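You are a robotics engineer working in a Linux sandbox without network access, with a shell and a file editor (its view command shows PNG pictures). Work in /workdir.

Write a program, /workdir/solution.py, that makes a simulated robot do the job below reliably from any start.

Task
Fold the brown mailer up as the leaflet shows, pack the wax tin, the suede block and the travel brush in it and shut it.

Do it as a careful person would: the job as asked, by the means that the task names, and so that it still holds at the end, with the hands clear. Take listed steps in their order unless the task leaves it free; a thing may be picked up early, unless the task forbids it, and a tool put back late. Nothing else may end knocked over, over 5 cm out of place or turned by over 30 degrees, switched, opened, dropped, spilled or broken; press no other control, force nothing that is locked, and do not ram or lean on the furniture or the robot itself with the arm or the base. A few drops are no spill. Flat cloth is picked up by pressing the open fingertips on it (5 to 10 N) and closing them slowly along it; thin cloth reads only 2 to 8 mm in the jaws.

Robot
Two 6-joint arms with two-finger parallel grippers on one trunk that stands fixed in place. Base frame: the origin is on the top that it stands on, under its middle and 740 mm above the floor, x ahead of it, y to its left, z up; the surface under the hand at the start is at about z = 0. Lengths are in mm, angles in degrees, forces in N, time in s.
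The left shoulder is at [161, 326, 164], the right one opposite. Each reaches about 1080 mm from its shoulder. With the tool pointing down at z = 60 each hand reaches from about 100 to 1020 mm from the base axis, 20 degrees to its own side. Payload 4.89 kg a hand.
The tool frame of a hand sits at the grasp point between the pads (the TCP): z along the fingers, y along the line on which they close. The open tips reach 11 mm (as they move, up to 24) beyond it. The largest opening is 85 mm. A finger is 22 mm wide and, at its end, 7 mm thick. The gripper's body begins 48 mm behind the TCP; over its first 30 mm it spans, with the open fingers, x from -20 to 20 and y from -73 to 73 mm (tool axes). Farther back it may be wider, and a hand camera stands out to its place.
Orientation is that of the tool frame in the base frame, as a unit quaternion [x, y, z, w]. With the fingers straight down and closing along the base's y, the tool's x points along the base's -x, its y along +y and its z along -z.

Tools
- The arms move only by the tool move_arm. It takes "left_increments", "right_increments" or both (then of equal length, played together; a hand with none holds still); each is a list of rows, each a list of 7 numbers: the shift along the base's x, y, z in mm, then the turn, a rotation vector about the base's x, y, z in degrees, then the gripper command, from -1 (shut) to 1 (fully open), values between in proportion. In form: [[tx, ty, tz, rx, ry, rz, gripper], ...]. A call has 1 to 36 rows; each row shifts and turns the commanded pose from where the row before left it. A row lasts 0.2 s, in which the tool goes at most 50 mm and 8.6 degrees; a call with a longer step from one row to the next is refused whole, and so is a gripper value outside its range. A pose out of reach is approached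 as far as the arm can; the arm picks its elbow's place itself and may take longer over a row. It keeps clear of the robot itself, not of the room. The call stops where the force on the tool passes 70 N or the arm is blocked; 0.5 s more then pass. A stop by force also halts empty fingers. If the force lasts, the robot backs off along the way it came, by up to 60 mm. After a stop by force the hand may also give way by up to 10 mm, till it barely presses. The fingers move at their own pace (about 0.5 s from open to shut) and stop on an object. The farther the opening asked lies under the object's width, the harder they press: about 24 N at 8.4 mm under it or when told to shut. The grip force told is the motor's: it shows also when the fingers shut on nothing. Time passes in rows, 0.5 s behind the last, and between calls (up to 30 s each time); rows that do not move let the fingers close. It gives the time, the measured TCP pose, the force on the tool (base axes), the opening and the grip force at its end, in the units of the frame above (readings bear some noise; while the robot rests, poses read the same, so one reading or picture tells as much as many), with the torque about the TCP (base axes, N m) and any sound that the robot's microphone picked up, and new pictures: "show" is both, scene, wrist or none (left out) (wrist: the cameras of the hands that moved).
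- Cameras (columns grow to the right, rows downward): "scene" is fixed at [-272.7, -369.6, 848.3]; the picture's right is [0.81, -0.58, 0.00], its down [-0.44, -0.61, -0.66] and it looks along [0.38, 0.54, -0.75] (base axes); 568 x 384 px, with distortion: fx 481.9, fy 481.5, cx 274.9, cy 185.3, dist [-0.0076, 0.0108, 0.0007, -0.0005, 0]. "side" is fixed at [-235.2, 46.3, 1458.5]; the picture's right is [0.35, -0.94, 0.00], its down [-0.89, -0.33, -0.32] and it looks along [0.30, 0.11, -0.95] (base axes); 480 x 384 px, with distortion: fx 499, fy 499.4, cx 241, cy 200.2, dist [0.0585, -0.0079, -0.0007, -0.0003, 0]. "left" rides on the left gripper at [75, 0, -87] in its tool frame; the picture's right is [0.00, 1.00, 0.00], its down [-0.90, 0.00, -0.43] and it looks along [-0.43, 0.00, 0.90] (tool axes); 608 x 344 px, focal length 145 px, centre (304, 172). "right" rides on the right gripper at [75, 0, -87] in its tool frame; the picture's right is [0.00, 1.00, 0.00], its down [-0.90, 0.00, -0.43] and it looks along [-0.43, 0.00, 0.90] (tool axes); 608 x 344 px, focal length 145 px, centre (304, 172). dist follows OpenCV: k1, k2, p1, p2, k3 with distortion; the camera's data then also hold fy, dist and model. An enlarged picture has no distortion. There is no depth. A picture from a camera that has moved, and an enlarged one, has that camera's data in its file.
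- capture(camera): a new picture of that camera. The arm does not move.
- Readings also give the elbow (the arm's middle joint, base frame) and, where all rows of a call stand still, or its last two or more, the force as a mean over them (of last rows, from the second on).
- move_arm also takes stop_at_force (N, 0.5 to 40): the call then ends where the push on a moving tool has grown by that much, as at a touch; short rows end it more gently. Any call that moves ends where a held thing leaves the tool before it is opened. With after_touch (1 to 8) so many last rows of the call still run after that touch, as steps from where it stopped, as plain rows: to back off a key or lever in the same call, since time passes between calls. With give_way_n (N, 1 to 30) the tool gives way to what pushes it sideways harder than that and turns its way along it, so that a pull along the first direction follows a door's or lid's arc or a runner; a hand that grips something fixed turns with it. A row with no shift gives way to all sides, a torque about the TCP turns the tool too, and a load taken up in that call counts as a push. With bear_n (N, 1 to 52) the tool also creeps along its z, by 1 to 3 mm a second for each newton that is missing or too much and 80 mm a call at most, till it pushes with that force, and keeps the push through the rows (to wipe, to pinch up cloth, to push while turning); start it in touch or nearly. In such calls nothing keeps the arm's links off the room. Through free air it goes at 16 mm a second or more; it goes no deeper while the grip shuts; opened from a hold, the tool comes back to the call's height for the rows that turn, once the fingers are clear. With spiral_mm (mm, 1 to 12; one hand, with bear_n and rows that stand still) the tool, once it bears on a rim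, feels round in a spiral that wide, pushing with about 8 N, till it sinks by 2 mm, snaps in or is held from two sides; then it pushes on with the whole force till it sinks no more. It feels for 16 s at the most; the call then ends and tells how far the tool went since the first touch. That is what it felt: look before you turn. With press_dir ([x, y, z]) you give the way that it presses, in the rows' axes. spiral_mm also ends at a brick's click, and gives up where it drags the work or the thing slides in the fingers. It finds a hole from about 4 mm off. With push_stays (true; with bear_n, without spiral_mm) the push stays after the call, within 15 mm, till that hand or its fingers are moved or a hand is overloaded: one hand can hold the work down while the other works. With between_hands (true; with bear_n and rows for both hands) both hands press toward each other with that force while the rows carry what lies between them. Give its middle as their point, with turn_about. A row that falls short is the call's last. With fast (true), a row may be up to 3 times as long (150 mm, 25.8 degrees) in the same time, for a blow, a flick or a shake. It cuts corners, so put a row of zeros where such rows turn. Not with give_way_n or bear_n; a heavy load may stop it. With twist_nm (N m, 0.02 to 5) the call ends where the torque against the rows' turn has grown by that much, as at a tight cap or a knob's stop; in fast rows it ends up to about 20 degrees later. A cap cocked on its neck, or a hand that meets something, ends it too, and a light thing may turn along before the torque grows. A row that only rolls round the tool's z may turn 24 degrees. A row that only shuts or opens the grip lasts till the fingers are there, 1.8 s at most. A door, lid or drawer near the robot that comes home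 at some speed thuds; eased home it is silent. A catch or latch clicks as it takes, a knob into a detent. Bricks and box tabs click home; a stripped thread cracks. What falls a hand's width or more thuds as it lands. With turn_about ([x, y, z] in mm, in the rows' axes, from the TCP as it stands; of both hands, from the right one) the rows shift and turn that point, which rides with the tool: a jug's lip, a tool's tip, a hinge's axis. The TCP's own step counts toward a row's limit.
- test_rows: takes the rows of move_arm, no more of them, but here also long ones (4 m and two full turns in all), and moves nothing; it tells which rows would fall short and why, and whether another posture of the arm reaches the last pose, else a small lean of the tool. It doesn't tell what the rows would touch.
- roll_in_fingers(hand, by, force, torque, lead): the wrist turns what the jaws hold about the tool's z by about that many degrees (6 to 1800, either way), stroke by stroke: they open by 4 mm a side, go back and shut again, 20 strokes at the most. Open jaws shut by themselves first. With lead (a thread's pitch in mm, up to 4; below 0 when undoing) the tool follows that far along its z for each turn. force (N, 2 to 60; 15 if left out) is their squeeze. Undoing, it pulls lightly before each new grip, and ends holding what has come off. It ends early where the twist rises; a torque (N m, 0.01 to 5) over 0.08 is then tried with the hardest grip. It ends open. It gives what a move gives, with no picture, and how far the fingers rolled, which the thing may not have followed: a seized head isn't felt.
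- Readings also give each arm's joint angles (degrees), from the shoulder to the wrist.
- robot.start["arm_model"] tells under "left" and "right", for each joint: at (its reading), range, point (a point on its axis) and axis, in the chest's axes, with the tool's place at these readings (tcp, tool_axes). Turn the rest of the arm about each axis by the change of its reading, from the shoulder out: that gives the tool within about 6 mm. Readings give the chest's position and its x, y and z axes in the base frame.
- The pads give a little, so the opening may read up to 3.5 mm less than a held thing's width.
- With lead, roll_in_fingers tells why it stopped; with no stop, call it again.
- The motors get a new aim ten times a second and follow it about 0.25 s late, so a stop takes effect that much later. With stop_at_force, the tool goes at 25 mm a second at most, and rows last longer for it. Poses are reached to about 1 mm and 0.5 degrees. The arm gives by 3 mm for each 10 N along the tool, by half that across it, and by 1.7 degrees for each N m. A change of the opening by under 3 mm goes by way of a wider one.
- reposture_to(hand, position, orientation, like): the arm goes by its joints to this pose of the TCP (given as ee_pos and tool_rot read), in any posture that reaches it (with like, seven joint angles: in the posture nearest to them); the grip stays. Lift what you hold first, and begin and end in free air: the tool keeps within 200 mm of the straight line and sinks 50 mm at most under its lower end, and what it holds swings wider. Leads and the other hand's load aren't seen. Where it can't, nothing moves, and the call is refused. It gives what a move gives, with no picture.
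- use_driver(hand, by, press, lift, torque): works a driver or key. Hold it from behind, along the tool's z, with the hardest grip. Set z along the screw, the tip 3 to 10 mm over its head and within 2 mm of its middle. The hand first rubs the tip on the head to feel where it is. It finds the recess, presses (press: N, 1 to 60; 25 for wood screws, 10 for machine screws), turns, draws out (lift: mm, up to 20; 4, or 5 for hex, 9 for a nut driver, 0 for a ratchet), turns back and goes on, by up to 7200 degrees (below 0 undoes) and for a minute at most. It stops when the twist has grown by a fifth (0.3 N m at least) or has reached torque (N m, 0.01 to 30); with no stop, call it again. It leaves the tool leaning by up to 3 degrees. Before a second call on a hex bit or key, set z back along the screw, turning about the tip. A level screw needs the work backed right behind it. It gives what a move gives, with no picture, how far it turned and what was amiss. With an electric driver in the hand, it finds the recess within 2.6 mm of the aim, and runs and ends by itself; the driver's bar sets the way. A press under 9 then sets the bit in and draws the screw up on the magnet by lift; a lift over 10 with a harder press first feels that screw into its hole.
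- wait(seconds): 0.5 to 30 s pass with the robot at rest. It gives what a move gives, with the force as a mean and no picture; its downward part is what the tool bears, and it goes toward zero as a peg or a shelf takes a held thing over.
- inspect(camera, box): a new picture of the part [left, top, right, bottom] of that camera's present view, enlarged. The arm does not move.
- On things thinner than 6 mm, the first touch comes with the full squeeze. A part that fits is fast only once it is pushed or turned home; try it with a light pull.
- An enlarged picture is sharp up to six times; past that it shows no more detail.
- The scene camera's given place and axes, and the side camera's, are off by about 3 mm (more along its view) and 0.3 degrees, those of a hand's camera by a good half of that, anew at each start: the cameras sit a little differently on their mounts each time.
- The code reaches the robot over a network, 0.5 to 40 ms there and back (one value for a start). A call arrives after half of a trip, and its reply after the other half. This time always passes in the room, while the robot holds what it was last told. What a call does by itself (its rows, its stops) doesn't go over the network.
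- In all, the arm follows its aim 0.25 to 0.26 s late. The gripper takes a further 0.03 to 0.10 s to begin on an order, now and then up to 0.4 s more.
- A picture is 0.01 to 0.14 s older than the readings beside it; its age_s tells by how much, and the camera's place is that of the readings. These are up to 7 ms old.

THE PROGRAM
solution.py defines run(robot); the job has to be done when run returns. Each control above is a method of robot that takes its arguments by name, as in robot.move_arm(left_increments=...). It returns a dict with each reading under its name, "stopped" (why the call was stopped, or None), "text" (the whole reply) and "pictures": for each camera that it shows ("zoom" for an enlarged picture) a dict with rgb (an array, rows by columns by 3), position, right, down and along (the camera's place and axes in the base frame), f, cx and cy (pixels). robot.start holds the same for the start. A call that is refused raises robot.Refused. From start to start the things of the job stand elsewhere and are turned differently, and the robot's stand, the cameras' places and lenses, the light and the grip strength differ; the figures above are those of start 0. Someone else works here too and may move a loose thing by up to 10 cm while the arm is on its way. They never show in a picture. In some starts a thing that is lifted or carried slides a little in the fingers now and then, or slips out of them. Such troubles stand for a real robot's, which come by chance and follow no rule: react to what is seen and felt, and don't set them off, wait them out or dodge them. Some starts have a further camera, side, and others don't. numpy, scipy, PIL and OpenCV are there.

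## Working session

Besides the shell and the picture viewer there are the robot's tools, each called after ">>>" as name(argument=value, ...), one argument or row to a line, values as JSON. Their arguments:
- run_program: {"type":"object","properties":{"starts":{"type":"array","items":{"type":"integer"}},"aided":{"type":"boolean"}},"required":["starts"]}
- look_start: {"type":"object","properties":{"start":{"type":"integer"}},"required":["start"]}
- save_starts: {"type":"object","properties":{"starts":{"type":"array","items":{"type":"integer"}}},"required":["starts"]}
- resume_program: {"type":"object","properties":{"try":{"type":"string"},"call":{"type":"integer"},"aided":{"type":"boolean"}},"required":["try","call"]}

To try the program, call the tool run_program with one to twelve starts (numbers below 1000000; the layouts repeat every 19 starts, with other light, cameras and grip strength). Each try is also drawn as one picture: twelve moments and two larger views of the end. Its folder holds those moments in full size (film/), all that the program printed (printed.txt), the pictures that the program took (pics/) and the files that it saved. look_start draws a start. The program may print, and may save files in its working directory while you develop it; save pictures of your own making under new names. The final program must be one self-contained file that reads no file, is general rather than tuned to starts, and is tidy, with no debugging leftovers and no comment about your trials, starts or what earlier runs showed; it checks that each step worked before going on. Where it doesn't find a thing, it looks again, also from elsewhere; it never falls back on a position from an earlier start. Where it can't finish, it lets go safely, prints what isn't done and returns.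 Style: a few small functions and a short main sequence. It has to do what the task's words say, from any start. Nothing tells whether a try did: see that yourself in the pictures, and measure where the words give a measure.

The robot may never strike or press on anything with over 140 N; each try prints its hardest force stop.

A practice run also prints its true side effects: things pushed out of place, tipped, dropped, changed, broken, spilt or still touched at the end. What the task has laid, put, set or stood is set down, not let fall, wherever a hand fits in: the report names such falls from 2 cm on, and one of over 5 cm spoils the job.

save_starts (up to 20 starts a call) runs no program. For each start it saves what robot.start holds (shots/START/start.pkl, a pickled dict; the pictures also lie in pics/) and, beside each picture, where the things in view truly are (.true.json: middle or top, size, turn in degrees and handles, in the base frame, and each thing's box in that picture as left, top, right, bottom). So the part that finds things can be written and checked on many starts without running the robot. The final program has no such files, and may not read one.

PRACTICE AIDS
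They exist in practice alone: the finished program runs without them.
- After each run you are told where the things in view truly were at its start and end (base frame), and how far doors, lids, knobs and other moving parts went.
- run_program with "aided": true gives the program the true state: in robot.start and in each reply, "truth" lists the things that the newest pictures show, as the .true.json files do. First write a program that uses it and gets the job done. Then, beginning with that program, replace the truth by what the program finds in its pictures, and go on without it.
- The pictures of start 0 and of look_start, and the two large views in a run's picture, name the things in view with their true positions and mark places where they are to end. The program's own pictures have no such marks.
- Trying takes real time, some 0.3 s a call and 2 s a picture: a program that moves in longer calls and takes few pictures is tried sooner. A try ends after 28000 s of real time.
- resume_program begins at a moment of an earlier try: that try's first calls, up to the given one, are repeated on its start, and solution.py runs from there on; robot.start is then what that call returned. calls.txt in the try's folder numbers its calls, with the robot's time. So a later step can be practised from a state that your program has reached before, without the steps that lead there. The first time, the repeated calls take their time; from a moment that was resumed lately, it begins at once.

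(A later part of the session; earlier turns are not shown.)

>>> run_program(
  starts=[412,413,414,415,416,417,418,458,459,460,461,468],
  aided=true,
)

```text
start 412: the program ran to its end; ended at 595 s after 310 calls; force stops 0; side effects: none; picture: runs/059_start412/film.png
truly, at the start (base frame, mm): brown mailer middle [153.0, -58.0, 1.0], turned -120.0 degrees; wax tin middle [310.0, -226.0, 11.0], turned 14.0 degrees; brown mailer inside top [156.0, -60.0, 2.0], turned -120.0 degrees; suede block middle [115.0, 152.0, 8.0], turned -87.0 degrees; travel brush middle [112.0, -213.0, 13.0], turned 33.0 degrees; brown mailer left lid wing middle [340.0, -51.0, 1.0], turned to 0.0 degrees (shut 90.0, open 0.0); brown mailer tuck flap middle [354.0, -176.0, 1.0], turned to -0.0 degrees (shut 90.0, open 0.0); brown mailer left back ear middle [273.0, -7.0, 1.0], turned to 0.0 degrees (shut 90.0, open 0.0); brown mailer lid middle [289.0, -138.0, 1.0], turned to -0.0 degrees (shut 90.0, open 0.0); brown mailer back wall middle [222.0, -98.0, 1.0], turned to -0.0 degrees (shut 90.0, open 0.0); brown mailer left inner wall middle [245.0, 100.0, 1.0], turned to -0.0 degrees (shut 90.0, open 0.0); brown mailer left wall top middle [229.0, 72.0, 1.0], turned to -0.0 degrees (shut 90.0, open 0.0); brown mailer left outer wall middle [212.0, 43.0, 1.0], turned to -0.0 degrees (shut 90.0, open 0.0); brown mailer right lid wing middle [239.0, -225.0, 1.0], turned to 0.0 degrees (shut 90.0, open 0.0); brown mailer right back ear middle [167.0, -187.0, 1.0], turned to -0.0 degrees (shut 90.0, open 0.0); brown mailer left front ear middle [139.0, 71.0, 1.0], turned to -0.0 degrees (shut 90.0, open 0.0)
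truly, at the end (base frame, mm): brown mailer middle [251.0, -23.0, 1.0], turned -91.0 degrees; wax tin middle [239.0, -57.0, 11.0], turned -79.0 degrees; brown mailer inside top [255.0, -23.0, 2.0], turned -91.0 degrees; suede block middle [282.0, -42.0, 10.0], turned 87.0 degrees; travel brush middle [257.0, 6.0, 13.0], turned 179.0 degrees; brown mailer left wall top middle [253.0, 60.0, 63.0], turned to 84.5 degrees (shut 90.0, open 0.0); brown mailer right wall top middle [250.0, -107.0, 63.0], turned to 84.0 degrees (shut 90.0, open 0.0); brown mailer left back ear middle [280.0, 60.0, 30.0], turned to 89.4 degrees (shut 90.0, open 0.0); brown mailer right back ear middle [277.0, -107.0, 30.0], turned to 89.4 degrees (shut 90.0, open 0.0); brown mailer left lid wing middle [254.0, 53.0, 38.0], turned to 92.6 degrees (shut 90.0, open 0.0); brown mailer left outer wall middle [253.0, 63.0, 32.0], turned to 89.6 degrees (shut 90.0, open 0.0); brown mailer right lid wing middle [251.0, -100.0, 38.0], turned to 92.4 degrees (shut 90.0, open 0.0); brown mailer left inner wall middle [253.0, 58.0, 33.0], turned to 94.8 degrees (shut 90.0, open 0.0); brown mailer right outer wall middle [250.0, -109.0, 32.0], turned to 89.6 degrees (shut 90.0, open 0.0); brown mailer right inner wall middle [250.0, -104.0, 33.0], turned to 95.3 degrees (shut 90.0, open 0.0); brown mailer left front ear middle [225.0, 61.0, 31.0], turned to 89.4 degrees (shut 90.0, open 0.0)
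truly, parts that move: brown mailer left lid wing turns from 90 (shut) to 0 (open) degrees: 0 at the start, 0 to 172 on the way, 92.6 at the end; brown mailer tuck flap turns from 90 (shut) to 0 (open) degrees: -0 at the start, -0 to 112.5 on the way, 87.6 at the end; brown mailer left back ear turns from 90 (shut) to 0 (open) degrees: 0 at the start, -25.1 to 147.4 on the way, 89.4 at the end; brown mailer lid turns from 90 (shut) to 0 (open) degrees: -0 at the start, -76 to 92 on the way, 91.9 at the end; brown mailer back wall turns from 90 (shut) to 0 (open) degrees: -0 at the start, -0.1 to 148.3 on the way, 90.5 at the end; brown mailer left inner wall turns from 90 (shut) to 0 (open) degrees: -0 at the start, -0.4 to 124.7 on the way, 94.8 at the end; brown mailer left wall top turns from 90 (shut) to 0 (open) degrees: -0 at the start, -0 to 88 on the way, 84.5 at the end; brown mailer left outer wall turns from 90 (shut) to 0 (open) degrees: -0 at the start, -0 to 90.4 on the way, 89.6 at the end
The mailer is folded, packed and shut.

start 413: the program ran to its end; ended at 742 s after 381 calls; force stops 0; side effects: none; picture: runs/059_start413/film.png
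truly, at the start (base frame, mm): brown mailer middle [154.0, -6.0, 1.0], turned 109.0 degrees; wax tin middle [117.0, 281.0, 9.0], turned -142.0 degrees; brown mailer inside top [150.0, -7.0, 2.0], turned 109.0 degrees; suede block middle [189.0, -296.0, 8.0], turned 42.0 degrees; travel brush middle [212.0, 389.0, 11.0], turned 12.0 degrees; brown mailer left front ear middle [261.0, -80.0, 1.0], turned to -0.0 degrees (shut 90.0, open 0.0); brown mailer front wall middle [229.0, 19.0, 1.0], turned to 0.0 degrees (shut 90.0, open 0.0); brown mailer right front ear middle [195.0, 118.0, 1.0], turned to -0.0 degrees (shut 90.0, open 0.0); brown mailer left outer wall middle [191.0, -117.0, 1.0], turned to -0.0 degrees (shut 90.0, open 0.0); brown mailer left wall top middle [202.0, -148.0, 1.0], turned to -0.0 degrees (shut 90.0, open 0.0); brown mailer left inner wall middle [212.0, -179.0, 1.0], turned to -0.0 degrees (shut 90.0, open 0.0)
truly, at the end (base frame, mm): brown mailer middle [256.0, -9.0, 1.0], turned -86.0 degrees; wax tin middle [245.0, -36.0, 11.0], turned 31.0 degrees; brown mailer inside top [260.0, -9.0, 2.0], turned -86.0 degrees; suede block middle [285.0, -27.0, 10.0], turned -86.0 degrees; brown mailer left wall top middle [250.0, 75.0, 63.0], turned to 87.7 degrees (shut 90.0, open 0.0); brown mailer right wall top middle [261.0, -92.0, 63.0], turned to 85.1 degrees (shut 90.0, open 0.0); brown mailer left back ear middle [277.0, 76.0, 30.0], turned to 89.4 degrees (shut 90.0, open 0.0); brown mailer right back ear middle [288.0, -90.0, 30.0], turned to 89.4 degrees (shut 90.0, open 0.0); brown mailer left lid wing middle [252.0, 67.0, 38.0], turned to 93.4 degrees (shut 90.0, open 0.0); brown mailer right lid wing middle [261.0, -85.0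, 38.0], turned to 92.4 degrees (shut 90.0, open 0.0); brown mailer left outer wall middle [250.0, 77.0, 32.0], turned to 89.6 degrees (shut 90.0, open 0.0); brown mailer left inner wall middle [250.0, 72.0, 33.0], turned to 91.6 degrees (shut 90.0, open 0.0); brown mailer right outer wall middle [261.0, -95.0, 32.0], turned to 89.6 degrees (shut 90.0, open 0.0); brown mailer right inner wall middle [261.0, -90.0, 33.0], turned to 94.3 degrees (shut 90.0, open 0.0); brown mailer left front ear middle [222.0, 73.0, 31.0], turned to 89.4 degrees (shut 90.0, open 0.0); brown mailer right front ear middle [233.0, -94.0, 31.0], turned to 89.4 degrees (shut 90.0, open 0.0)
truly, parts that move: brown mailer left front ear turns from 90 (shut) to 0 (open) degrees: -0 at the start, -22.9 to 92.4 on the way, 89.4 at the end; brown mailer front wall turns from 90 (shut) to 0 (open) degrees: 0 at the start, 0 to 147.5 on the way, 87.8 at the end; brown mailer right front ear turns from 90 (shut) to 0 (open) degrees: -0 at the start, -22.9 to 94.8 on the way, 89.4 at the end; brown mailer left outer wall turns from 90 (shut) to 0 (open) degrees: -0 at the start, -0 to 90.4 on the way, 89.6 at the end; brown mailer left wall top turns from 90 (shut) to 0 (open) degrees: -0 at the start, -0 to 90.4 on the way, 87.7 at the end; brown mailer left inner wall turns from 90 (shut) to 0 (open) degrees: -0 at the start, -0.1 to 125.1 on the way, 91.6 at the end; brown mailer right outer wall turns from 90 (shut) to 0 (open) degrees: -0 at the start, -0 to 90.4 on the way, 89.6 at the end; brown mailer left back ear turns from 90 (shut) to 0 (open) degrees: 0 at the start, -20.6 to 146.7 on the way, 89.4 at the end
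The mailer is folded, packed and shut.

start 414: the program ran to its end; ended at 745 s after 374 calls; force stops 0; side effects: none; picture: runs/059_start414/film.png
truly, at the start (base frame, mm): brown mailer middle [102.0, -136.0, 1.0], turned 89.0 degrees; wax tin middle [225.0, 109.0, 9.0], turned -31.0 degrees; brown mailer inside top [98.0, -136.0, 2.0], turned 89.0 degrees; suede block middle [264.0, -401.0, 8.0], turned -141.0 degrees; travel brush middle [34.0, 151.0, 11.0], turned -175.0 degrees; brown mailer right front ear middle [181.0, -32.0, 1.0], turned to -0.0 degrees (shut 90.0, open 0.0); brown mailer front wall middle [181.0, -137.0, 1.0], turned to 0.0 degrees (shut 90.0, open 0.0); brown mailer left front ear middle [179.0, -241.0, 1.0], turned to -0.0 degrees (shut 90.0, open 0.0); brown mailer left inner wall middle [101.0, -319.0, 1.0], turned to -0.0 degrees (shut 90.0, open 0.0); brown mailer right outer wall middle [103.0, -19.0, 1.0], turned to -0.0 degrees (shut 90.0, open 0.0); brown mailer left wall top middle [101.0, -286.0, 1.0], turned to -0.0 degrees (shut 90.0, open 0.0); brown mailer right wall top middle [104.0, 14.0, 1.0], turned to -0.0 degrees (shut 90.0, open 0.0); brown mailer right inner wall middle [104.0, 47.0, 1.0], turned to -0.0 degrees (shut 90.0, open 0.0)
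truly, at the end (base frame, mm): brown mailer middle [242.0, -10.0, 1.0], turned -94.0 degrees; wax tin middle [224.0, -46.0, 11.0], turned 124.0 degrees; brown mailer inside top [246.0, -10.0, 2.0], turned -94.0 degrees; suede block middle [271.0, -25.0, 10.0], turned -93.0 degrees; travel brush middle [251.0, 21.0, 13.0], turned -3.0 degrees; brown mailer left wall top middle [247.0, 74.0, 63.0], turned to 85.3 degrees (shut 90.0, open 0.0); brown mailer right wall top middle [236.0, -94.0, 63.0], turned to 83.2 degrees (shut 90.0, open 0.0); brown mailer left back ear middle [276.0, 72.0, 31.0], turned to 89.4 degrees (shut 90.0, open 0.0); brown mailer left lid wing middle [251.0, 66.0, 38.0], turned to 92.5 degrees (shut 90.0, open 0.0); brown mailer right back ear middle [265.0, -95.0, 31.0], turned to 89.4 degrees (shut 90.0, open 0.0); brown mailer left outer wall middle [247.0, 76.0, 32.0], turned to 89.5 degrees (shut 90.0, open 0.0); brown mailer right lid wing middle [241.0, -87.0, 38.0], turned to 92.5 degrees (shut 90.0, open 0.0); brown mailer left inner wall middle [247.0, 71.0, 33.0], turned to 94.0 degrees (shut 90.0, open 0.0); brown mailer right outer wall middle [236.0, -96.0, 32.0], turned to 89.6 degrees (shut 90.0, open 0.0); brown mailer right inner wall middle [236.0, -91.0, 33.0], turned to 96.1 degrees (shut 90.0, open 0.0); brown mailer left front ear middle [218.0, 75.0, 31.0], turned to 89.4 degrees (shut 90.0, open 0.0)
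truly, parts that move: brown mailer right front ear turns from 90 (shut) to 0 (open) degrees: -0 at the start, -26.3 to 92.9 on the way, 89.4 at the end; brown mailer front wall turns from 90 (shut) to 0 (open) degrees: 0 at the start, 0 to 148.7 on the way, 86.9 at the end; brown mailer left front ear turns from 90 (shut) to 0 (open) degrees: -0 at the start, -26.3 to 91.1 on the way, 89.4 at the end; brown mailer left inner wall turns from 90 (shut) to 0 (open) degrees: -0 at the start, -0.4 to 125.6 on the way, 94 at the end; brown mailer right outer wall turns from 90 (shut) to 0 (open) degrees: -0 at the start, -0 to 90.4 on the way, 89.6 at the end; brown mailer left wall top turns from 90 (shut) to 0 (open) degrees: -0 at the start, -0 to 88.2 on the way, 85.3 at the end; brown mailer right wall top turns from 90 (shut) to 0 (open) degrees: -0 at the start, -0 to 88.1 on the way, 83.2 at the end; brown mailer right inner wall turns from 90 (shut) to 0 (open) degrees: -0 at the start, -0.1 to 125.7 on the way, 96.1 at the end
The mailer is folded, packed and shut.

start 415: the program ran to its end; ended at 802 s after 395 calls; force stops 1, the hardest at 70 N; side effects: none; picture: runs/059_start415/film.png
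truly, at the start (base frame, mm): brown mailer middle [39.0, -176.0, 1.0], turned 107.0 degrees; wax tin middle [5.0, 141.0, 9.0], turned 75.0 degrees; brown mailer inside top [35.0, -177.0, 2.0], turned 107.0 degrees; suede block middle [179.0, -364.0, 8.0], turned -18.0 degrees; travel brush middle [118.0, 247.0, 11.0], turned -10.0 degrees
truly, at the end (base frame, mm): brown mailer middle [216.0, -21.0, 1.0], turned -91.0 degrees; wax tin middle [200.0, -45.0, 11.0], turned 12.0 degrees; brown mailer inside top [220.0, -21.0, 2.0], turned -91.0 degrees; suede block middle [245.0, -35.0, 10.0], turned 88.0 degrees; travel brush middle [222.0, 10.0, 13.0], turned -1.0 degrees; brown mailer left wall top middle [218.0, 63.0, 63.0], turned to 85.5 degrees (shut 90.0, open 0.0); brown mailer right wall top middle [214.0, -104.0, 63.0], turned to 82.1 degrees (shut 90.0, open 0.0); brown mailer left back ear middle [245.0, 62.0, 30.0], turned to 89.4 degrees (shut 90.0, open 0.0); brown mailer left lid wing middle [220.0, 56.0, 38.0], turned to 92.6 degrees (shut 90.0, open 0.0); brown mailer right lid wing middle [216.0, -97.0, 38.0], turned to 92.8 degrees (shut 90.0, open 0.0); brown mailer left outer wall middle [218.0, 65.0, 32.0], turned to 89.6 degrees (shut 90.0, open 0.0); brown mailer left inner wall middle [218.0, 60.0, 33.0], turned to 93.8 degrees (shut 90.0, open 0.0); brown mailer right outer wall middle [214.0, -107.0, 32.0], turned to 89.6 degrees (shut 90.0, open 0.0); brown mailer right inner wall middle [214.0, -101.0, 33.0], turned to 97.1 degrees (shut 90.0, open 0.0); brown mailer left front ear middle [190.0, 64.0, 31.0], turned to 89.4 degrees (shut 90.0, open 0.0); brown mailer right front ear middle [186.0, -104.0, 31.0], turned to 89.4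 degrees (shut 90.0, open 0.0)
truly, parts that move: brown mailer front wall turns from 90 (shut) to 0 (open) degrees: 0 at the start, 0 to 149.3 on the way, 88 at the end; brown mailer left front ear turns from 90 (shut) to 0 (open) degrees: -0 at the start, -27.7 to 91.1 on the way, 89.4 at the end; brown mailer right front ear turns from 90 (shut) to 0 (open) degrees: -0 at the start, -27.7 to 93 on the way, 89.4 at the end; brown mailer left outer wall turns from 90 (shut) to 0 (open) degrees: -0 at the start, -0 to 90.4 on the way, 89.6 at the end; brown mailer left wall top turns from 90 (shut) to 0 (open) degrees: -0 at the start, -0 to 88.1 on the way, 85.5 at the end; brown mailer left inner wall turns from 90 (shut) to 0 (open) degrees: -0 at the start, -0.6 to 125.1 on the way, 93.8 at the end; brown mailer right outer wall turns from 90 (shut) to 0 (open) degrees: -0 at the start, -0 to 90.4 on the way, 89.6 at the end; brown mailer right inner wall turns from 90 (shut) to 0 (open) degrees: -0 at the start, -0.1 to 124.9 on the way, 97.1 at the end
The mailer is folded, packed and shut.

start 416: the program ran to its end; ended at 578 s after 294 calls; force stops 0; side effects: none; picture: runs/059_start416/film.png
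truly, at the start (base frame, mm): brown mailer middle [170.0, -51.0, 1.0], turned -98.0 degrees; wax tin middle [170.0, -331.0, 9.0], turned -122.0 degrees; brown mailer inside top [174.0, -51.0, 2.0], turned -98.0 degrees; suede block middle [19.0, 195.0, 8.0], turned 42.0 degrees; travel brush middle [317.0, -308.0, 11.0], turned 89.0 degrees; brown mailer tuck flap middle [401.0, -85.0, 1.0], turned to -0.0 degrees (shut 90.0, open 0.0); brown mailer left lid wing middle [342.0, 25.0, 1.0], turned to 0.0 degrees (shut 90.0, open 0.0); brown mailer lid middle [326.0, -74.0, 1.0], turned to -0.0 degrees (shut 90.0, open 0.0); brown mailer left back ear middle [262.0, 41.0, 1.0], turned to 0.0 degrees (shut 90.0, open 0.0); brown mailer right lid wing middle [312.0, -173.0, 1.0], turned to 0.0 degrees (shut 90.0, open 0.0); brown mailer back wall middle [249.0, -63.0, 1.0], turned to -0.0 degrees (shut 90.0, open 0.0); brown mailer right back ear middle [232.0, -166.0, 1.0], turned to 0.0 degrees (shut 90.0, open 0.0); brown mailer left outer wall middle [187.0, 65.0, 1.0], turned to -0.0 degrees (shut 90.0, open 0.0); brown mailer left wall top middle [192.0, 98.0, 1.0], turned to -0.0 degrees (shut 90.0, open 0.0); brown mailer left inner wall middle [197.0, 130.0, 1.0], turned to -0.0 degrees (shut 90.0, open 0.0); brown mailer right outer wall middle [153.0, -167.0, 1.0], turned to -0.0 degrees (shut 90.0, open 0.0)
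truly, at the end (base frame, mm): brown mailer middle [247.0, -18.0, 1.0], turned -85.0 degrees; wax tin middle [239.0, -52.0, 11.0], turned 1.0 degrees; brown mailer inside top [251.0, -17.0, 2.0], turned -85.0 degrees; suede block middle [279.0, -31.0, 10.0], turned -86.0 degrees; travel brush middle [251.0, 13.0, 13.0], turned 5.0 degrees; brown mailer left wall top middle [240.0, 66.0, 63.0], turned to 85.2 degrees (shut 90.0, open 0.0); brown mailer right wall top middle [254.0, -101.0, 63.0], turned to 83.7 degrees (shut 90.0, open 0.0); brown mailer left back ear middle [268.0, 68.0, 31.0], turned to 89.4 degrees (shut 90.0, open 0.0); brown mailer left lid wing middle [244.0, 59.0, 39.0], turned to 93.2 degrees (shut 90.0, open 0.0); brown mailer right lid wing middle [258.0, -94.0, 39.0], turned to 92.2 degrees (shut 90.0, open 0.0); brown mailer left outer wall middle [240.0, 68.0, 32.0], turned to 89.6 degrees (shut 90.0, open 0.0); brown mailer left inner wall middle [240.0, 63.0, 33.0], turned to 94.1 degrees (shut 90.0, open 0.0); brown mailer right outer wall middle [255.0, -103.0, 32.0], turned to 89.6 degrees (shut 90.0, open 0.0); brown mailer right inner wall middle [254.0, -98.0, 33.0], turned to 95.6 degrees (shut 90.0, open 0.0); brown mailer left front ear middle [211.0, 63.0, 31.0], turned to 89.4 degrees (shut 90.0, open 0.0); brown mailer right front ear middle [226.0, -103.0, 31.0], turned to 89.4 degrees (shut 90.0, open 0.0)
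truly, parts that move: brown mailer tuck flap turns from 90 (shut) to 0 (open) degrees: -0 at the start, -0 to 107.8 on the way, 85.4 at the end; brown mailer left lid wing turns from 90 (shut) to 0 (open) degrees: 0 at the start, 0 to 172 on the way, 93.2 at the end; brown mailer lid turns from 90 (shut) to 0 (open) degrees: -0 at the start, -77.2 to 94.5 on the way, 93.9 at the end; brown mailer left back ear turns from 90 (shut) to 0 (open) degrees: 0 at the start, -27.7 to 149.7 on the way, 89.4 at the end; brown mailer right lid wing turns from 90 (shut) to 0 (open) degrees: 0 at the start, 0 to 172 on the way, 92.2 at the end; brown mailer back wall turns from 90 (shut) to 0 (open) degrees: -0 at the start, -0.1 to 150.1 on the way, 87.8 at the end; brown mailer right back ear turns from 90 (shut) to 0 (open) degrees: 0 at the start, -27.7 to 148.4 on the way, 89.4 at the end; brown mailer left outer wall turns from 90 (shut) to 0 (open) degrees: -0 at the start, -0 to 90.4 on the way, 89.6 at the end
The mailer is folded, packed and shut.

start 417: the program ran to its end; ended at 617 s after 312 calls; force stops 0; side effects: none; picture: runs/059_start417/film.png
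truly, at the start (base frame, mm): brown mailer middle [163.0, 87.0, 1.0], turned -98.0 degrees; wax tin middle [214.0, -307.0, 9.0], turned 135.0 degrees; brown mailer inside top [167.0, 87.0, 2.0], turned -98.0 degrees; suede block middle [220.0, 367.0, 8.0], turned -56.0 degrees; travel brush middle [356.0, -197.0, 11.0], turned -60.0 degrees; mailer leaflet middle [459.0, 447.0, 133.0], turned -94.0 degrees; brown mailer left lid wing middle [334.0, 165.0, 1.0], turned to 0.0 degrees (shut 90.0, open 0.0); brown mailer tuck flap middle [394.0, 55.0, 1.0], turned to -0.0 degrees (shut 90.0, open 0.0); brown mailer right lid wing middle [306.0, -34.0, 1.0], turned to 0.0 degrees (shut 90.0, open 0.0); brown mailer left back ear middle [255.0, 180.0, 1.0], turned to 0.0 degrees (shut 90.0, open 0.0); brown mailer lid middle [320.0, 65.0, 1.0], turned to -0.0 degrees (shut 90.0, open 0.0); brown mailer left inner wall middle [189.0, 268.0, 1.0], turned to -0.0 degrees (shut 90.0, open 0.0); brown mailer left wall top middle [184.0, 236.0, 1.0], turned to -0.0 degrees (shut 90.0, open 0.0)
truly, at the end (base frame, mm): brown mailer middle [248.0, -19.0, 1.0], turned -86.0 degrees; brown mailer inside top [252.0, -19.0, 2.0], turned -86.0 degrees; suede block middle [282.0, -32.0, 10.0], turned 94.0 degrees; travel brush middle [251.0, 14.0, 13.0], turned -175.0 degrees; brown mailer left wall top middle [242.0, 64.0, 63.0], turned to 85.4 degrees (shut 90.0, open 0.0); brown mailer right wall top middle [254.0, -103.0, 63.0], turned to 84.1 degrees (shut 90.0, open 0.0); brown mailer left back ear middle [269.0, 66.0, 30.0], turned to 89.4 degrees (shut 90.0, open 0.0); brown mailer right back ear middle [281.0, -101.0, 30.0], turned to 89.4 degrees (shut 90.0, open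 0.0); brown mailer left lid wing middle [243.0, 57.0, 40.0], turned to 92.9 degrees (shut 90.0, open 0.0); brown mailer right lid wing middle [254.0, -95.0, 40.0], turned to 92.4 degrees (shut 90.0, open 0.0); brown mailer left outer wall middle [242.0, 67.0, 32.0], turned to 89.6 degrees (shut 90.0, open 0.0); brown mailer left inner wall middle [242.0, 62.0, 33.0], turned to 93.9 degrees (shut 90.0, open 0.0); brown mailer right outer wall middle [254.0, -105.0, 32.0], turned to 89.6 degrees (shut 90.0, open 0.0); brown mailer right inner wall middle [254.0, -100.0, 33.0], turned to 95.2 degrees (shut 90.0, open 0.0); brown mailer left front ear middle [214.0, 62.0, 31.0], turned to 89.4 degrees (shut 90.0, open 0.0); brown mailer right front ear middle [226.0, -105.0, 31.0], turned to 89.4 degrees (shut 90.0, open 0.0)
truly, parts that move: brown mailer left lid wing turns from 90 (shut) to 0 (open) degrees: 0 at the start, 0 to 172 on the way, 92.9 at the end; brown mailer tuck flap turns from 90 (shut) to 0 (open) degrees: -0 at the start, -0 to 111.8 on the way, 89.2 at the end; brown mailer right lid wing turns from 90 (shut) to 0 (open) degrees: 0 at the start, 0 to 172 on the way, 92.4 at the end; brown mailer left back ear turns from 90 (shut) to 0 (open) degrees: 0 at the start, -27.6 to 147.7 on the way, 89.4 at the end; brown mailer lid turns from 90 (shut) to 0 (open) degrees: -0 at the start, -75.4 to 90.2 on the way, 90.2 at the end; brown mailer left inner wall turns from 90 (shut) to 0 (open) degrees: -0 at the start, -0 to 125 on the way, 93.9 at the end; brown mailer left wall top turns from 90 (shut) to 0 (open) degrees: -0 at the start, -0 to 88.2 on the way, 85.4 at the end; brown mailer back wall turns from 90 (shut) to 0 (open) degrees: -0 at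 the start, -0.1 to 149.1 on the way, 90 at the end
The mailer is folded, packed and shut.

start 418: the program ran to its end; ended at 169 s after 99 calls; force stops 1, the hardest at 70 N; side effects: none; picture: runs/059_start418/film.png
truly, at the start (base frame, mm): brown mailer middle [52.0, 166.0, 1.0], turned -126.0 degrees; wax tin middle [133.0, -148.0, 9.0], turned -144.0 degrees; brown mailer inside top [55.0, 164.0, 2.0], turned -126.0 degrees; suede block middle [291.0, 280.0, 8.0], turned -93.0 degrees; travel brush middle [379.0, -31.0, 11.0], turned 124.0 degrees; mailer leaflet middle [516.0, 552.0, 133.0], turned -87.0 degrees; brown mailer tuck flap middle [240.0, 29.0, 1.0], turned to -0.0 degrees (shut 90.0, open 0.0); brown mailer left lid wing middle [239.0, 154.0, 1.0], turned to 0.0 degrees (shut 90.0, open 0.0); brown mailer lid middle [179.0, 73.0, 1.0], turned to -0.0 degrees (shut 90.0, open 0.0); brown mailer left back ear middle [176.0, 205.0, 1.0], turned to 0.0 degrees (shut 90.0, open 0.0); brown mailer left inner wall middle [160.0, 314.0, 1.0], turned to -0.0 degrees (shut 90.0, open 0.0)
truly, at the end (base frame, mm): brown mailer middle [314.0, -153.0, 21.0], turned 165.0 degrees; wax tin middle [340.0, -281.0, 9.0], turned -177.0 degrees; brown mailer inside top [313.0, -157.0, 22.0], turned 165.0 degrees; suede block middle [338.0, 282.0, 8.0], turned -45.0 degrees; travel brush middle [440.0, -240.0, 11.0], turned -90.0 degrees; brown mailer left lid wing middle [369.0, -331.0, 29.0], turned to -0.0 degrees (shut 90.0, open 0.0); brown mailer tuck flap middle [253.0, -369.0, 43.0], turned to 39.3 degrees (shut 90.0, open 0.0); brown mailer left back ear middle [394.0, -255.0, 23.0], turned to 0.1 degrees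 (shut 90.0, open 0.0); brown mailer lid middle [272.0, -304.0, 20.0], turned to -1.0 degrees (shut 90.0, open 0.0); brown mailer left wall top middle [458.0, -193.0, 35.0], turned to -0.2 degrees (shut 90.0, open 0.0); brown mailer left outer wall middle [426.0, -184.0, 32.0], turned to 0.7 degrees (shut 90.0, open 0.0); brown mailer left inner wall middle [489.0, -201.0, 38.0], turned to 0.0 degrees (shut 90.0, open 0.0); brown mailer back wall middle [294.0, -229.0, 14.0], turned to 16.9 degrees (shut 90.0, open 0.0); mailer leaflet middle [516.0, 552.0, 133.0], turned -87.0 degrees; brown mailer left front ear middle [433.0, -107.0, 47.0], turned to 0.9 degrees (shut 90.0, open 0.0); brown mailer right lid wing middle [176.0, -278.0, 12.0], turned to 1.3 degrees (shut 90.0, open 0.0)
truly, parts that move: brown mailer tuck flap turns from 90 (shut) to 0 (open) degrees: -0 at the start, -0 to 60.1 on the way, 39.3 at the end; brown mailer left lid wing turns from 90 (shut) to 0 (open) degrees: 0 at the start, 0 to 0.2 on the way, -0 at the end; brown mailer lid turns from 90 (shut) to 0 (open) degrees: -0 at the start, -1 to 7.2 on the way, -1 at the end; brown mailer left back ear turns from 90 (shut) to 0 (open) degrees: 0 at the start, 0 to 0.2 on the way, 0.1 at the end; brown mailer left inner wall turns from 90 (shut) to 0 (open) degrees: -0 at the start, -0 to -0 on the way, 0 at the end; brown mailer back wall turns from 90 (shut) to 0 (open) degrees: -0 at the start, -0.1 to 41.5 on the way, 16.9 at the end; brown mailer left outer wall turns from 90 (shut) to 0 (open) degrees: -0 at the start, -0.1 to 6.1 on the way, 0.7 at the end; brown mailer left wall top turns from 90 (shut) to 0 (open) degrees: -0 at the start, -0.2 to -0 on the way, -0.2 at the end
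Not finished: the mailer no longer has a shape that can be worked on

start 458: the program ran to its end; ended at 607 s after 309 calls; force stops 0; side effects: none; picture: runs/059_start458/film.png
truly, at the start (base frame, mm): brown mailer middle [178.0, -49.0, 1.0], turned -85.0 degrees; wax tin middle [40.0, -263.0, 9.0], turned -80.0 degrees; brown mailer inside top [182.0, -48.0, 2.0], turned -85.0 degrees; suede block middle [199.0, 252.0, 8.0], turned -19.0 degrees; travel brush middle [308.0, -275.0, 11.0], turned 135.0 degrees; brown mailer tuck flap middle [410.0, -28.0, 1.0], turned to -0.0 degrees (shut 90.0, open 0.0); brown mailer left lid wing middle [327.0, 65.0, 1.0], turned to 0.0 degrees (shut 90.0, open 0.0); brown mailer lid middle [336.0, -35.0, 1.0], turned to -0.0 degrees (shut 90.0, open 0.0); brown mailer right lid wing middle [345.0, -135.0, 1.0], turned to 0.0 degrees (shut 90.0, open 0.0); brown mailer back wall middle [258.0, -42.0, 1.0], turned to -0.0 degrees (shut 90.0, open 0.0); brown mailer left back ear middle [247.0, 62.0, 1.0], turned to 0.0 degrees (shut 90.0, open 0.0); brown mailer right back ear middle [265.0, -146.0, 1.0], turned to 0.0 degrees (shut 90.0, open 0.0)
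truly, at the end (base frame, mm): brown mailer middle [250.0, -22.0, 1.0], turned -90.0 degrees; brown mailer inside top [254.0, -22.0, 2.0], turned -90.0 degrees; suede block middle [281.0, -37.0, 10.0], turned -90.0 degrees; brown mailer left wall top middle [250.0, 62.0, 63.0], turned to 85.7 degrees (shut 90.0, open 0.0); brown mailer right wall top middle [249.0, -106.0, 63.0], turned to 84.3 degrees (shut 90.0, open 0.0); brown mailer left back ear middle [278.0, 62.0, 31.0], turned to 89.4 degrees (shut 90.0, open 0.0); brown mailer right back ear middle [277.0, -106.0, 31.0], turned to 89.4 degrees (shut 90.0, open 0.0); brown mailer left lid wing middle [252.0, 54.0, 39.0], turned to 93.0 degrees (shut 90.0, open 0.0); brown mailer right lid wing middle [251.0, -98.0, 39.0], turned to 92.7 degrees (shut 90.0, open 0.0); brown mailer left outer wall middle [250.0, 64.0, 32.0], turned to 89.6 degrees (shut 90.0, open 0.0); brown mailer left inner wall middle [250.0, 59.0, 33.0], turned to 93.6 degrees (shut 90.0, open 0.0); brown mailer right outer wall middle [249.0, -108.0, 32.0], turned to 89.6 degrees (shut 90.0, open 0.0); brown mailer right inner wall middle [249.0, -103.0, 33.0], turned to 95.0 degrees (shut 90.0, open 0.0); brown mailer left front ear middle [222.0, 62.0, 31.0], turned to 89.4 degrees (shut 90.0, open 0.0); brown mailer lid middle [251.0, -22.0, 62.0], turned to 92.1 degrees (shut 90.0, open 0.0); brown mailer back wall middle [298.0, -22.0, 32.0], turned to 89.3 degrees (shut 90.0, open 0.0)
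truly, parts that move: brown mailer tuck flap turns from 90 (shut) to 0 (open) degrees: -0 at the start, -0 to 109 on the way, 87.3 at the end; brown mailer left lid wing turns from 90 (shut) to 0 (open) degrees: 0 at the start, 0 to 172 on the way, 93 at the end; brown mailer lid turns from 90 (shut) to 0 (open) degrees: -0 at the start, -76.5 to 92.2 on the way, 92.1 at the end; brown mailer right lid wing turns from 90 (shut) to 0 (open) degrees: 0 at the start, 0 to 172 on the way, 92.7 at the end; brown mailer back wall turns from 90 (shut) to 0 (open) degrees: -0 at the start, -0.1 to 150 on the way, 89.3 at the end; brown mailer left back ear turns from 90 (shut) to 0 (open) degrees: 0 at the start, -27.7 to 149.6 on the way, 89.4 at the end; brown mailer right back ear turns from 90 (shut) to 0 (open) degrees: 0 at the start, -27.7 to 149.3 on the way, 89.4 at the end; brown mailer right outer wall turns from 90 (shut) to 0 (open) degrees: -0 at the start, -0 to 90.4 on the way, 89.6 at the end
The mailer is folded, packed and shut.

start 459: the program ran to its end; ended at 645 s after 316 calls; force stops 0; side effects: none; picture: runs/059_start459/film.png
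truly, at the start (base frame, mm): brown mailer middle [203.0, 14.0, 1.0], turned -86.0 degrees; wax tin middle [69.0, -250.0, 9.0], turned -54.0 degrees; brown mailer inside top [207.0, 14.0, 2.0], turned -86.0 degrees; suede block middle [81.0, 182.0, 8.0], turned 167.0 degrees; travel brush middle [217.0, -138.0, 13.0], turned 168.0 degrees; brown mailer tuck flap middle [436.0, 29.0, 1.0], turned to -0.0 degrees (shut 90.0, open 0.0); brown mailer left lid wing middle [354.0, 125.0, 1.0], turned to 0.0 degrees (shut 90.0, open 0.0); brown mailer lid middle [361.0, 24.0, 1.0], turned to -0.0 degrees (shut 90.0, open 0.0); brown mailer right lid wing middle [368.0, -76.0, 1.0], turned to 0.0 degrees (shut 90.0, open 0.0); brown mailer left back ear middle [274.0, 123.0, 1.0], turned to 0.0 degrees (shut 90.0, open 0.0); brown mailer back wall middle [283.0, 19.0, 1.0], turned to -0.0 degrees (shut 90.0, open 0.0); mailer leaflet middle [514.0, 441.0, 133.0], turned -81.0 degrees; brown mailer right back ear middle [288.0, -85.0, 1.0], turned to 0.0 degrees (shut 90.0, open 0.0); brown mailer left outer wall middle [195.0, 130.0, 1.0], turned to -0.0 degrees (shut 90.0, open 0.0)
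truly, at the end (base frame, mm): brown mailer middle [250.0, -17.0, 1.0], turned -87.0 degrees; wax tin middle [239.0, -39.0, 11.0], turned 82.0 degrees; travel brush middle [255.0, 14.0, 13.0], turned -176.0 degrees; brown mailer right wall top middle [254.0, -101.0, 63.0], turned to 83.8 degrees (shut 90.0, open 0.0); brown mailer left wall top middle [246.0, 67.0, 63.0], turned to 86.1 degrees (shut 90.0, open 0.0); brown mailer left back ear middle [274.0, 68.0, 31.0], turned to 89.4 degrees (shut 90.0, open 0.0); brown mailer right lid wing middle [256.0, -93.0, 39.0], turned to 92.5 degrees (shut 90.0, open 0.0); brown mailer left lid wing middle [249.0, 60.0, 39.0], turned to 92.6 degrees (shut 90.0, open 0.0); brown mailer right outer wall middle [254.0, -103.0, 32.0], turned to 89.6 degrees (shut 90.0, open 0.0); brown mailer right inner wall middle [254.0, -98.0, 33.0], turned to 95.5 degrees (shut 90.0, open 0.0); brown mailer left outer wall middle [246.0, 69.0, 32.0], turned to 89.6 degrees (shut 90.0, open 0.0); brown mailer left inner wall middle [246.0, 64.0, 33.0], turned to 93.3 degrees (shut 90.0, open 0.0); brown mailer right front ear middle [226.0, -102.0, 31.0], turned to 89.4 degrees (shut 90.0, open 0.0); brown mailer left front ear middle [217.0, 65.0, 31.0], turned to 89.4 degrees (shut 90.0, open 0.0); brown mailer lid middle [252.0, -17.0, 62.0], turned to 92.7 degrees (shut 90.0, open 0.0); brown mailer back wall middle [299.0, -15.0, 32.0], turned to 89.0 degrees (shut 90.0, open 0.0)
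truly, parts that move: brown mailer tuck flap turns from 90 (shut) to 0 (open) degrees: -0 at the start, -0 to 108.5 on the way, 86.7 at the end; brown mailer left lid wing turns from 90 (shut) to 0 (open) degrees: 0 at the start, 0 to 172 on the way, 92.6 at the end; brown mailer lid turns from 90 (shut) to 0 (open) degrees: -0 at the start, -76.1 to 92.7 on the way, 92.7 at the end; brown mailer right lid wing turns from 90 (shut) to 0 (open) degrees: 0 at the start, 0 to 172 on the way, 92.5 at the end; brown mailer left back ear turns from 90 (shut) to 0 (open) degrees: 0 at the start, -27.7 to 148.7 on the way, 89.4 at the end; brown mailer back wall turns from 90 (shut) to 0 (open) degrees: -0 at the start, -0.1 to 150.3 on the way, 89 at the end; brown mailer right back ear turns from 90 (shut) to 0 (open) degrees: 0 at the start, -27.7 to 151 on the way, 89.4 at the end; brown mailer left outer wall turns from 90 (shut) to 0 (open) degrees: -0 at the start, -0 to 90.4 on the way, 89.6 at the end
The mailer is folded, packed and shut.

start 460: the program ran to its end; ended at 605 s after 312 calls; force stops 0; side effects: none; picture: runs/059_start460/film.png
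truly, at the start (base frame, mm): brown mailer middle [142.0, 94.0, 1.0], turned -98.0 degrees; wax tin middle [285.0, -159.0, 9.0], turned -108.0 degrees; brown mailer inside top [146.0, 93.0, 2.0], turned -98.0 degrees; suede block middle [294.0, 257.0, 8.0], turned -54.0 degrees; travel brush middle [129.0, -193.0, 11.0], turned 142.0 degrees; brown mailer tuck flap middle [373.0, 61.0, 1.0], turned to -0.0 degrees (shut 90.0, open 0.0); mailer leaflet middle [487.0, 505.0, 133.0], turned -84.0 degrees; brown mailer right lid wing middle [285.0, -28.0, 1.0], turned to 0.0 degrees (shut 90.0, open 0.0); brown mailer left lid wing middle [313.0, 171.0, 1.0], turned to 0.0 degrees (shut 90.0, open 0.0); brown mailer lid middle [299.0, 72.0, 1.0], turned to -0.0 degrees (shut 90.0, open 0.0); brown mailer left back ear middle [234.0, 186.0, 1.0], turned to 0.0 degrees (shut 90.0, open 0.0); brown mailer right back ear middle [205.0, -21.0, 1.0], turned to 0.0 degrees (shut 90.0, open 0.0); brown mailer back wall middle [221.0, 83.0, 1.0], turned to -0.0 degrees (shut 90.0, open 0.0)
truly, at the end (base frame, mm): brown mailer middle [246.0, -19.0, 1.0], turned -86.0 degrees; wax tin middle [232.0, -40.0, 11.0], turned 160.0 degrees; brown mailer inside top [250.0, -18.0, 2.0], turned -86.0 degrees; suede block middle [278.0, -31.0, 10.0], turned 93.0 degrees; travel brush middle [247.0, 14.0, 13.0], turned 3.0 degrees; brown mailer left wall top middle [241.0, 65.0, 63.0], turned to 85.6 degrees (shut 90.0, open 0.0); brown mailer right wall top middle [252.0, -102.0, 63.0], turned to 82.0 degrees (shut 90.0, open 0.0); brown mailer left back ear middle [268.0, 67.0, 31.0], turned to 89.4 degrees (shut 90.0, open 0.0); brown mailer left lid wing middle [243.0, 58.0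, 39.0], turned to 92.5 degrees (shut 90.0, open 0.0); brown mailer right back ear middle [280.0, -100.0, 31.0], turned to 89.4 degrees (shut 90.0, open 0.0); brown mailer right lid wing middle [254.0, -95.0, 39.0], turned to 92.8 degrees (shut 90.0, open 0.0); brown mailer left outer wall middle [240.0, 67.0, 32.0], turned to 89.6 degrees (shut 90.0, open 0.0); brown mailer left inner wall middle [241.0, 62.0, 33.0], turned to 93.7 degrees (shut 90.0, open 0.0); brown mailer right outer wall middle [252.0, -104.0, 32.0], turned to 89.6 degrees (shut 90.0, open 0.0); brown mailer right inner wall middle [252.0, -99.0, 33.0], turned to 97.3 degrees (shut 90.0, open 0.0); brown mailer left front ear middle [212.0, 63.0, 31.0], turned to 89.4 degrees (shut 90.0, open 0.0)
truly, parts that move: brown mailer tuck flap turns from 90 (shut) to 0 (open) degrees: -0 at the start, -0 to 109.8 on the way, 87.6 at the end; brown mailer right lid wing turns from 90 (shut) to 0 (open) degrees: 0 at the start, 0 to 172 on the way, 92.8 at the end; brown mailer left lid wing turns from 90 (shut) to 0 (open) degrees: 0 at the start, 0 to 172 on the way, 92.5 at the end; brown mailer lid turns from 90 (shut) to 0 (open) degrees: -0 at the start, -75.2 to 91.8 on the way, 91.7 at the end; brown mailer left back ear turns from 90 (shut) to 0 (open) degrees: 0 at the start, -27.7 to 148.1 on the way, 89.4 at the end; brown mailer right back ear turns from 90 (shut) to 0 (open) degrees: 0 at the start, -27.7 to 145.8 on the way, 89.4 at the end; brown mailer back wall turns from 90 (shut) to 0 (open) degrees: -0 at the start, -0.1 to 149.9 on the way, 89.1 at the end; brown mailer left outer wall turns from 90 (shut) to 0 (open) degrees: -0 at the start, -0 to 90.4 on the way, 89.6 at the end
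The mailer is folded, packed and shut.

start 461: the program ran to its end; ended at 601 s after 309 calls; force stops 0; side effects: none; picture: runs/059_start461/film.png
truly, at the start (base frame, mm): brown mailer middle [108.0, 169.0, 1.0], turned -99.0 degrees; wax tin middle [139.0, -119.0, 9.0], turned 87.0 degrees; brown mailer inside top [112.0, 168.0, 2.0], turned -99.0 degrees; suede block middle [280.0, 325.0, 8.0], turned 92.0 degrees; travel brush middle [302.0, -36.0, 11.0], turned -74.0 degrees; mailer leaflet middle [477.0, 597.0, 133.0], turned -73.0 degrees; brown mailer tuck flap middle [338.0, 131.0, 1.0], turned to -0.0 degrees (shut 90.0, open 0.0); brown mailer lid middle [264.0, 143.0, 1.0], turned to -0.0 degrees (shut 90.0, open 0.0); brown mailer left lid wing middle [281.0, 242.0, 1.0], turned to 0.0 degrees (shut 90.0, open 0.0); brown mailer left inner wall middle [138.0, 349.0, 1.0], turned to -0.0 degrees (shut 90.0, open 0.0); brown mailer right lid wing middle [248.0, 44.0, 1.0], turned to 0.0 degrees (shut 90.0, open 0.0); brown mailer left back ear middle [202.0, 259.0, 1.0], turned to 0.0 degrees (shut 90.0, open 0.0); brown mailer left wall top middle [132.0, 317.0, 1.0], turned to -0.0 degrees (shut 90.0, open 0.0); brown mailer left outer wall middle [127.0, 284.0, 1.0], turned to -0.0 degrees (shut 90.0, open 0.0); brown mailer back wall middle [187.0, 156.0, 1.0], turned to -0.0 degrees (shut 90.0, open 0.0)
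truly, at the end (base frame, mm): brown mailer middle [249.0, -20.0, 1.0], turned -88.0 degrees; wax tin middle [235.0, -44.0, 11.0], turned -3.0 degrees; brown mailer inside top [253.0, -20.0, 2.0], turned -88.0 degrees; suede block middle [284.0, -34.0, 10.0], turned 92.0 degrees; travel brush middle [249.0, 11.0, 13.0], turned -177.0 degrees; brown mailer left wall top middle [246.0, 63.0, 63.0], turned to 87.5 degrees (shut 90.0, open 0.0); brown mailer right wall top middle [253.0, -104.0, 63.0], turned to 87.9 degrees (shut 90.0, open 0.0); brown mailer left back ear middle [273.0, 64.0, 30.0], turned to 89.4 degrees (shut 90.0, open 0.0); brown mailer left lid wing middle [248.0, 56.0, 38.0], turned to 92.9 degrees (shut 90.0, open 0.0); brown mailer right back ear middle [280.0, -103.0, 30.0], turned to 89.4 degrees (shut 90.0, open 0.0); brown mailer left outer wall middle [245.0, 65.0, 32.0], turned to 89.6 degrees (shut 90.0, open 0.0); brown mailer left inner wall middle [246.0, 60.0, 33.0], turned to 91.8 degrees (shut 90.0, open 0.0); brown mailer right lid wing middle [254.0, -97.0, 38.0], turned to 92.5 degrees (shut 90.0, open 0.0); brown mailer right outer wall middle [253.0, -106.0, 32.0], turned to 89.6 degrees (shut 90.0, open 0.0); brown mailer right inner wall middle [253.0, -101.0, 33.0], turned to 91.4 degrees (shut 90.0, open 0.0); brown mailer right front ear middle [225.0, -105.0, 31.0], turned to 89.4 degrees (shut 90.0, open 0.0)
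truly, parts that move: brown mailer tuck flap turns from 90 (shut) to 0 (open) degrees: -0 at the start, -0 to 110.2 on the way, 86.9 at the end; brown mailer lid turns from 90 (shut) to 0 (open) degrees: -0 at the start, -76.8 to 92.5 on the way, 92.5 at the end; brown mailer left lid wing turns from 90 (shut) to 0 (open) degrees: 0 at the start, 0 to 172 on the way, 92.9 at the end; brown mailer left inner wall turns from 90 (shut) to 0 (open) degrees: -0 at the start, -0.5 to 125.3 on the way, 91.8 at the end; brown mailer right lid wing turns from 90 (shut) to 0 (open) degrees: 0 at the start, 0 to 172 on the way, 92.5 at the end; brown mailer left back ear turns from 90 (shut) to 0 (open) degrees: 0 at the start, -28.7 to 143.3 on the way, 89.4 at the end; brown mailer left wall top turns from 90 (shut) to 0 (open) degrees: -0 at the start, -0 to 89.7 on the way, 87.5 at the end; brown mailer left outer wall turns from 90 (shut) to 0 (open) degrees: -0 at the start, -0 to 90.4 on the way, 89.6 at the end
The mailer is folded, packed and shut.

start 468: the program ran to its end; ended at 688 s after 366 calls; force stops 0; side effects: none; picture: runs/059_start468/film.png
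truly, at the start (base frame, mm): brown mailer middle [184.0, 44.0, 1.0], turned -92.0 degrees; wax tin middle [62.0, -213.0, 9.0], turned 104.0 degrees; brown mailer inside top [188.0, 43.0, 2.0], turned -92.0 degrees; suede block middle [199.0, 245.0, 10.0], turned 164.0 degrees; travel brush middle [187.0, -145.0, 13.0], turned 49.0 degrees; mailer leaflet middle [445.0, 458.0, 133.0], turned -94.0 degrees; brown mailer left lid wing middle [345.0, 139.0, 1.0], turned to 0.0 degrees (shut 90.0, open 0.0); brown mailer tuck flap middle [417.0, 36.0, 1.0], turned to -0.0 degrees (shut 90.0, open 0.0); brown mailer left back ear middle [265.0, 145.0, 1.0], turned to 0.0 degrees (shut 90.0, open 0.0); brown mailer lid middle [342.0, 38.0, 1.0], turned to -0.0 degrees (shut 90.0, open 0.0); brown mailer back wall middle [263.0, 41.0, 1.0], turned to -0.0 degrees (shut 90.0, open 0.0); brown mailer left inner wall middle [190.0, 226.0, 1.0], turned to -0.0 degrees (shut 90.0, open 0.0); brown mailer left wall top middle [189.0, 194.0, 1.0], turned to -0.0 degrees (shut 90.0, open 0.0); brown mailer left outer wall middle [188.0, 161.0, 1.0], turned to -0.0 degrees (shut 90.0, open 0.0); brown mailer right lid wing middle [339.0, -62.0, 1.0], turned to 0.0 degrees (shut 90.0, open 0.0)
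truly, at the end (base frame, mm): brown mailer middle [257.0, -25.0, 1.0], turned -92.0 degrees; wax tin middle [246.0, -44.0, 11.0], turned -154.0 degrees; brown mailer inside top [261.0, -25.0, 2.0], turned -92.0 degrees; suede block middle [286.0, -39.0, 10.0], turned 87.0 degrees; travel brush middle [260.0, 7.0, 13.0], turned 6.0 degrees; brown mailer left wall top middle [260.0, 59.0, 63.0], turned to 86.9 degrees (shut 90.0, open 0.0); brown mailer right wall top middle [255.0, -109.0, 63.0], turned to 93.5 degrees (shut 90.0, open 0.0); brown mailer left back ear middle [287.0, 58.0, 30.0], turned to 89.4 degrees (shut 90.0, open 0.0); brown mailer left lid wing middle [260.0, 52.0, 38.0], turned to 92.4 degrees (shut 90.0, open 0.0); brown mailer left outer wall middle [260.0, 61.0, 32.0], turned to 89.6 degrees (shut 90.0, open 0.0); brown mailer right back ear middle [281.0, -109.0, 30.0], turned to 89.4 degrees (shut 90.0, open 0.0); brown mailer left inner wall middle [260.0, 56.0, 33.0], turned to 92.4 degrees (shut 90.0, open 0.0); brown mailer right lid wing middle [255.0, -101.0, 38.0], turned to 93.8 degrees (shut 90.0, open 0.0); brown mailer right outer wall middle [255.0, -111.0, 32.0], turned to 89.6 degrees (shut 90.0, open 0.0); brown mailer right inner wall middle [255.0, -106.0, 33.0], turned to 85.9 degrees (shut 90.0, open 0.0); brown mailer left front ear middle [232.0, 60.0, 31.0], turned to 89.4 degrees (shut 90.0, open 0.0)
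truly, parts that move: brown mailer left lid wing turns from 90 (shut) to 0 (open) degrees: 0 at the start, 0 to 172 on the way, 92.4 at the end; brown mailer tuck flap turns from 90 (shut) to 0 (open) degrees: -0 at the start, -0 to 110.5 on the way, 88.8 at the end; brown mailer left back ear turns from 90 (shut) to 0 (open) degrees: 0 at the start, -23.8 to 148 on the way, 89.4 at the end; brown mailer lid turns from 90 (shut) to 0 (open) degrees: -0 at the start, -74.3 to 90.8 on the way, 90.8 at the end; brown mailer back wall turns from 90 (shut) to 0 (open) degrees: -0 at the start, -0.1 to 147.8 on the way, 91.2 at the end; brown mailer left inner wall turns from 90 (shut) to 0 (open) degrees: -0 at the start, -0.5 to 125.2 on the way, 92.4 at the end; brown mailer left wall top turns from 90 (shut) to 0 (open) degrees: -0 at the start, -0.2 to 89.6 on the way, 86.9 at the end; brown mailer left outer wall turns from 90 (shut) to 0 (open) degrees: -0 at the start, -0 to 90.4 on the way, 89.6 at the end
The mailer is folded, packed and shut.
```

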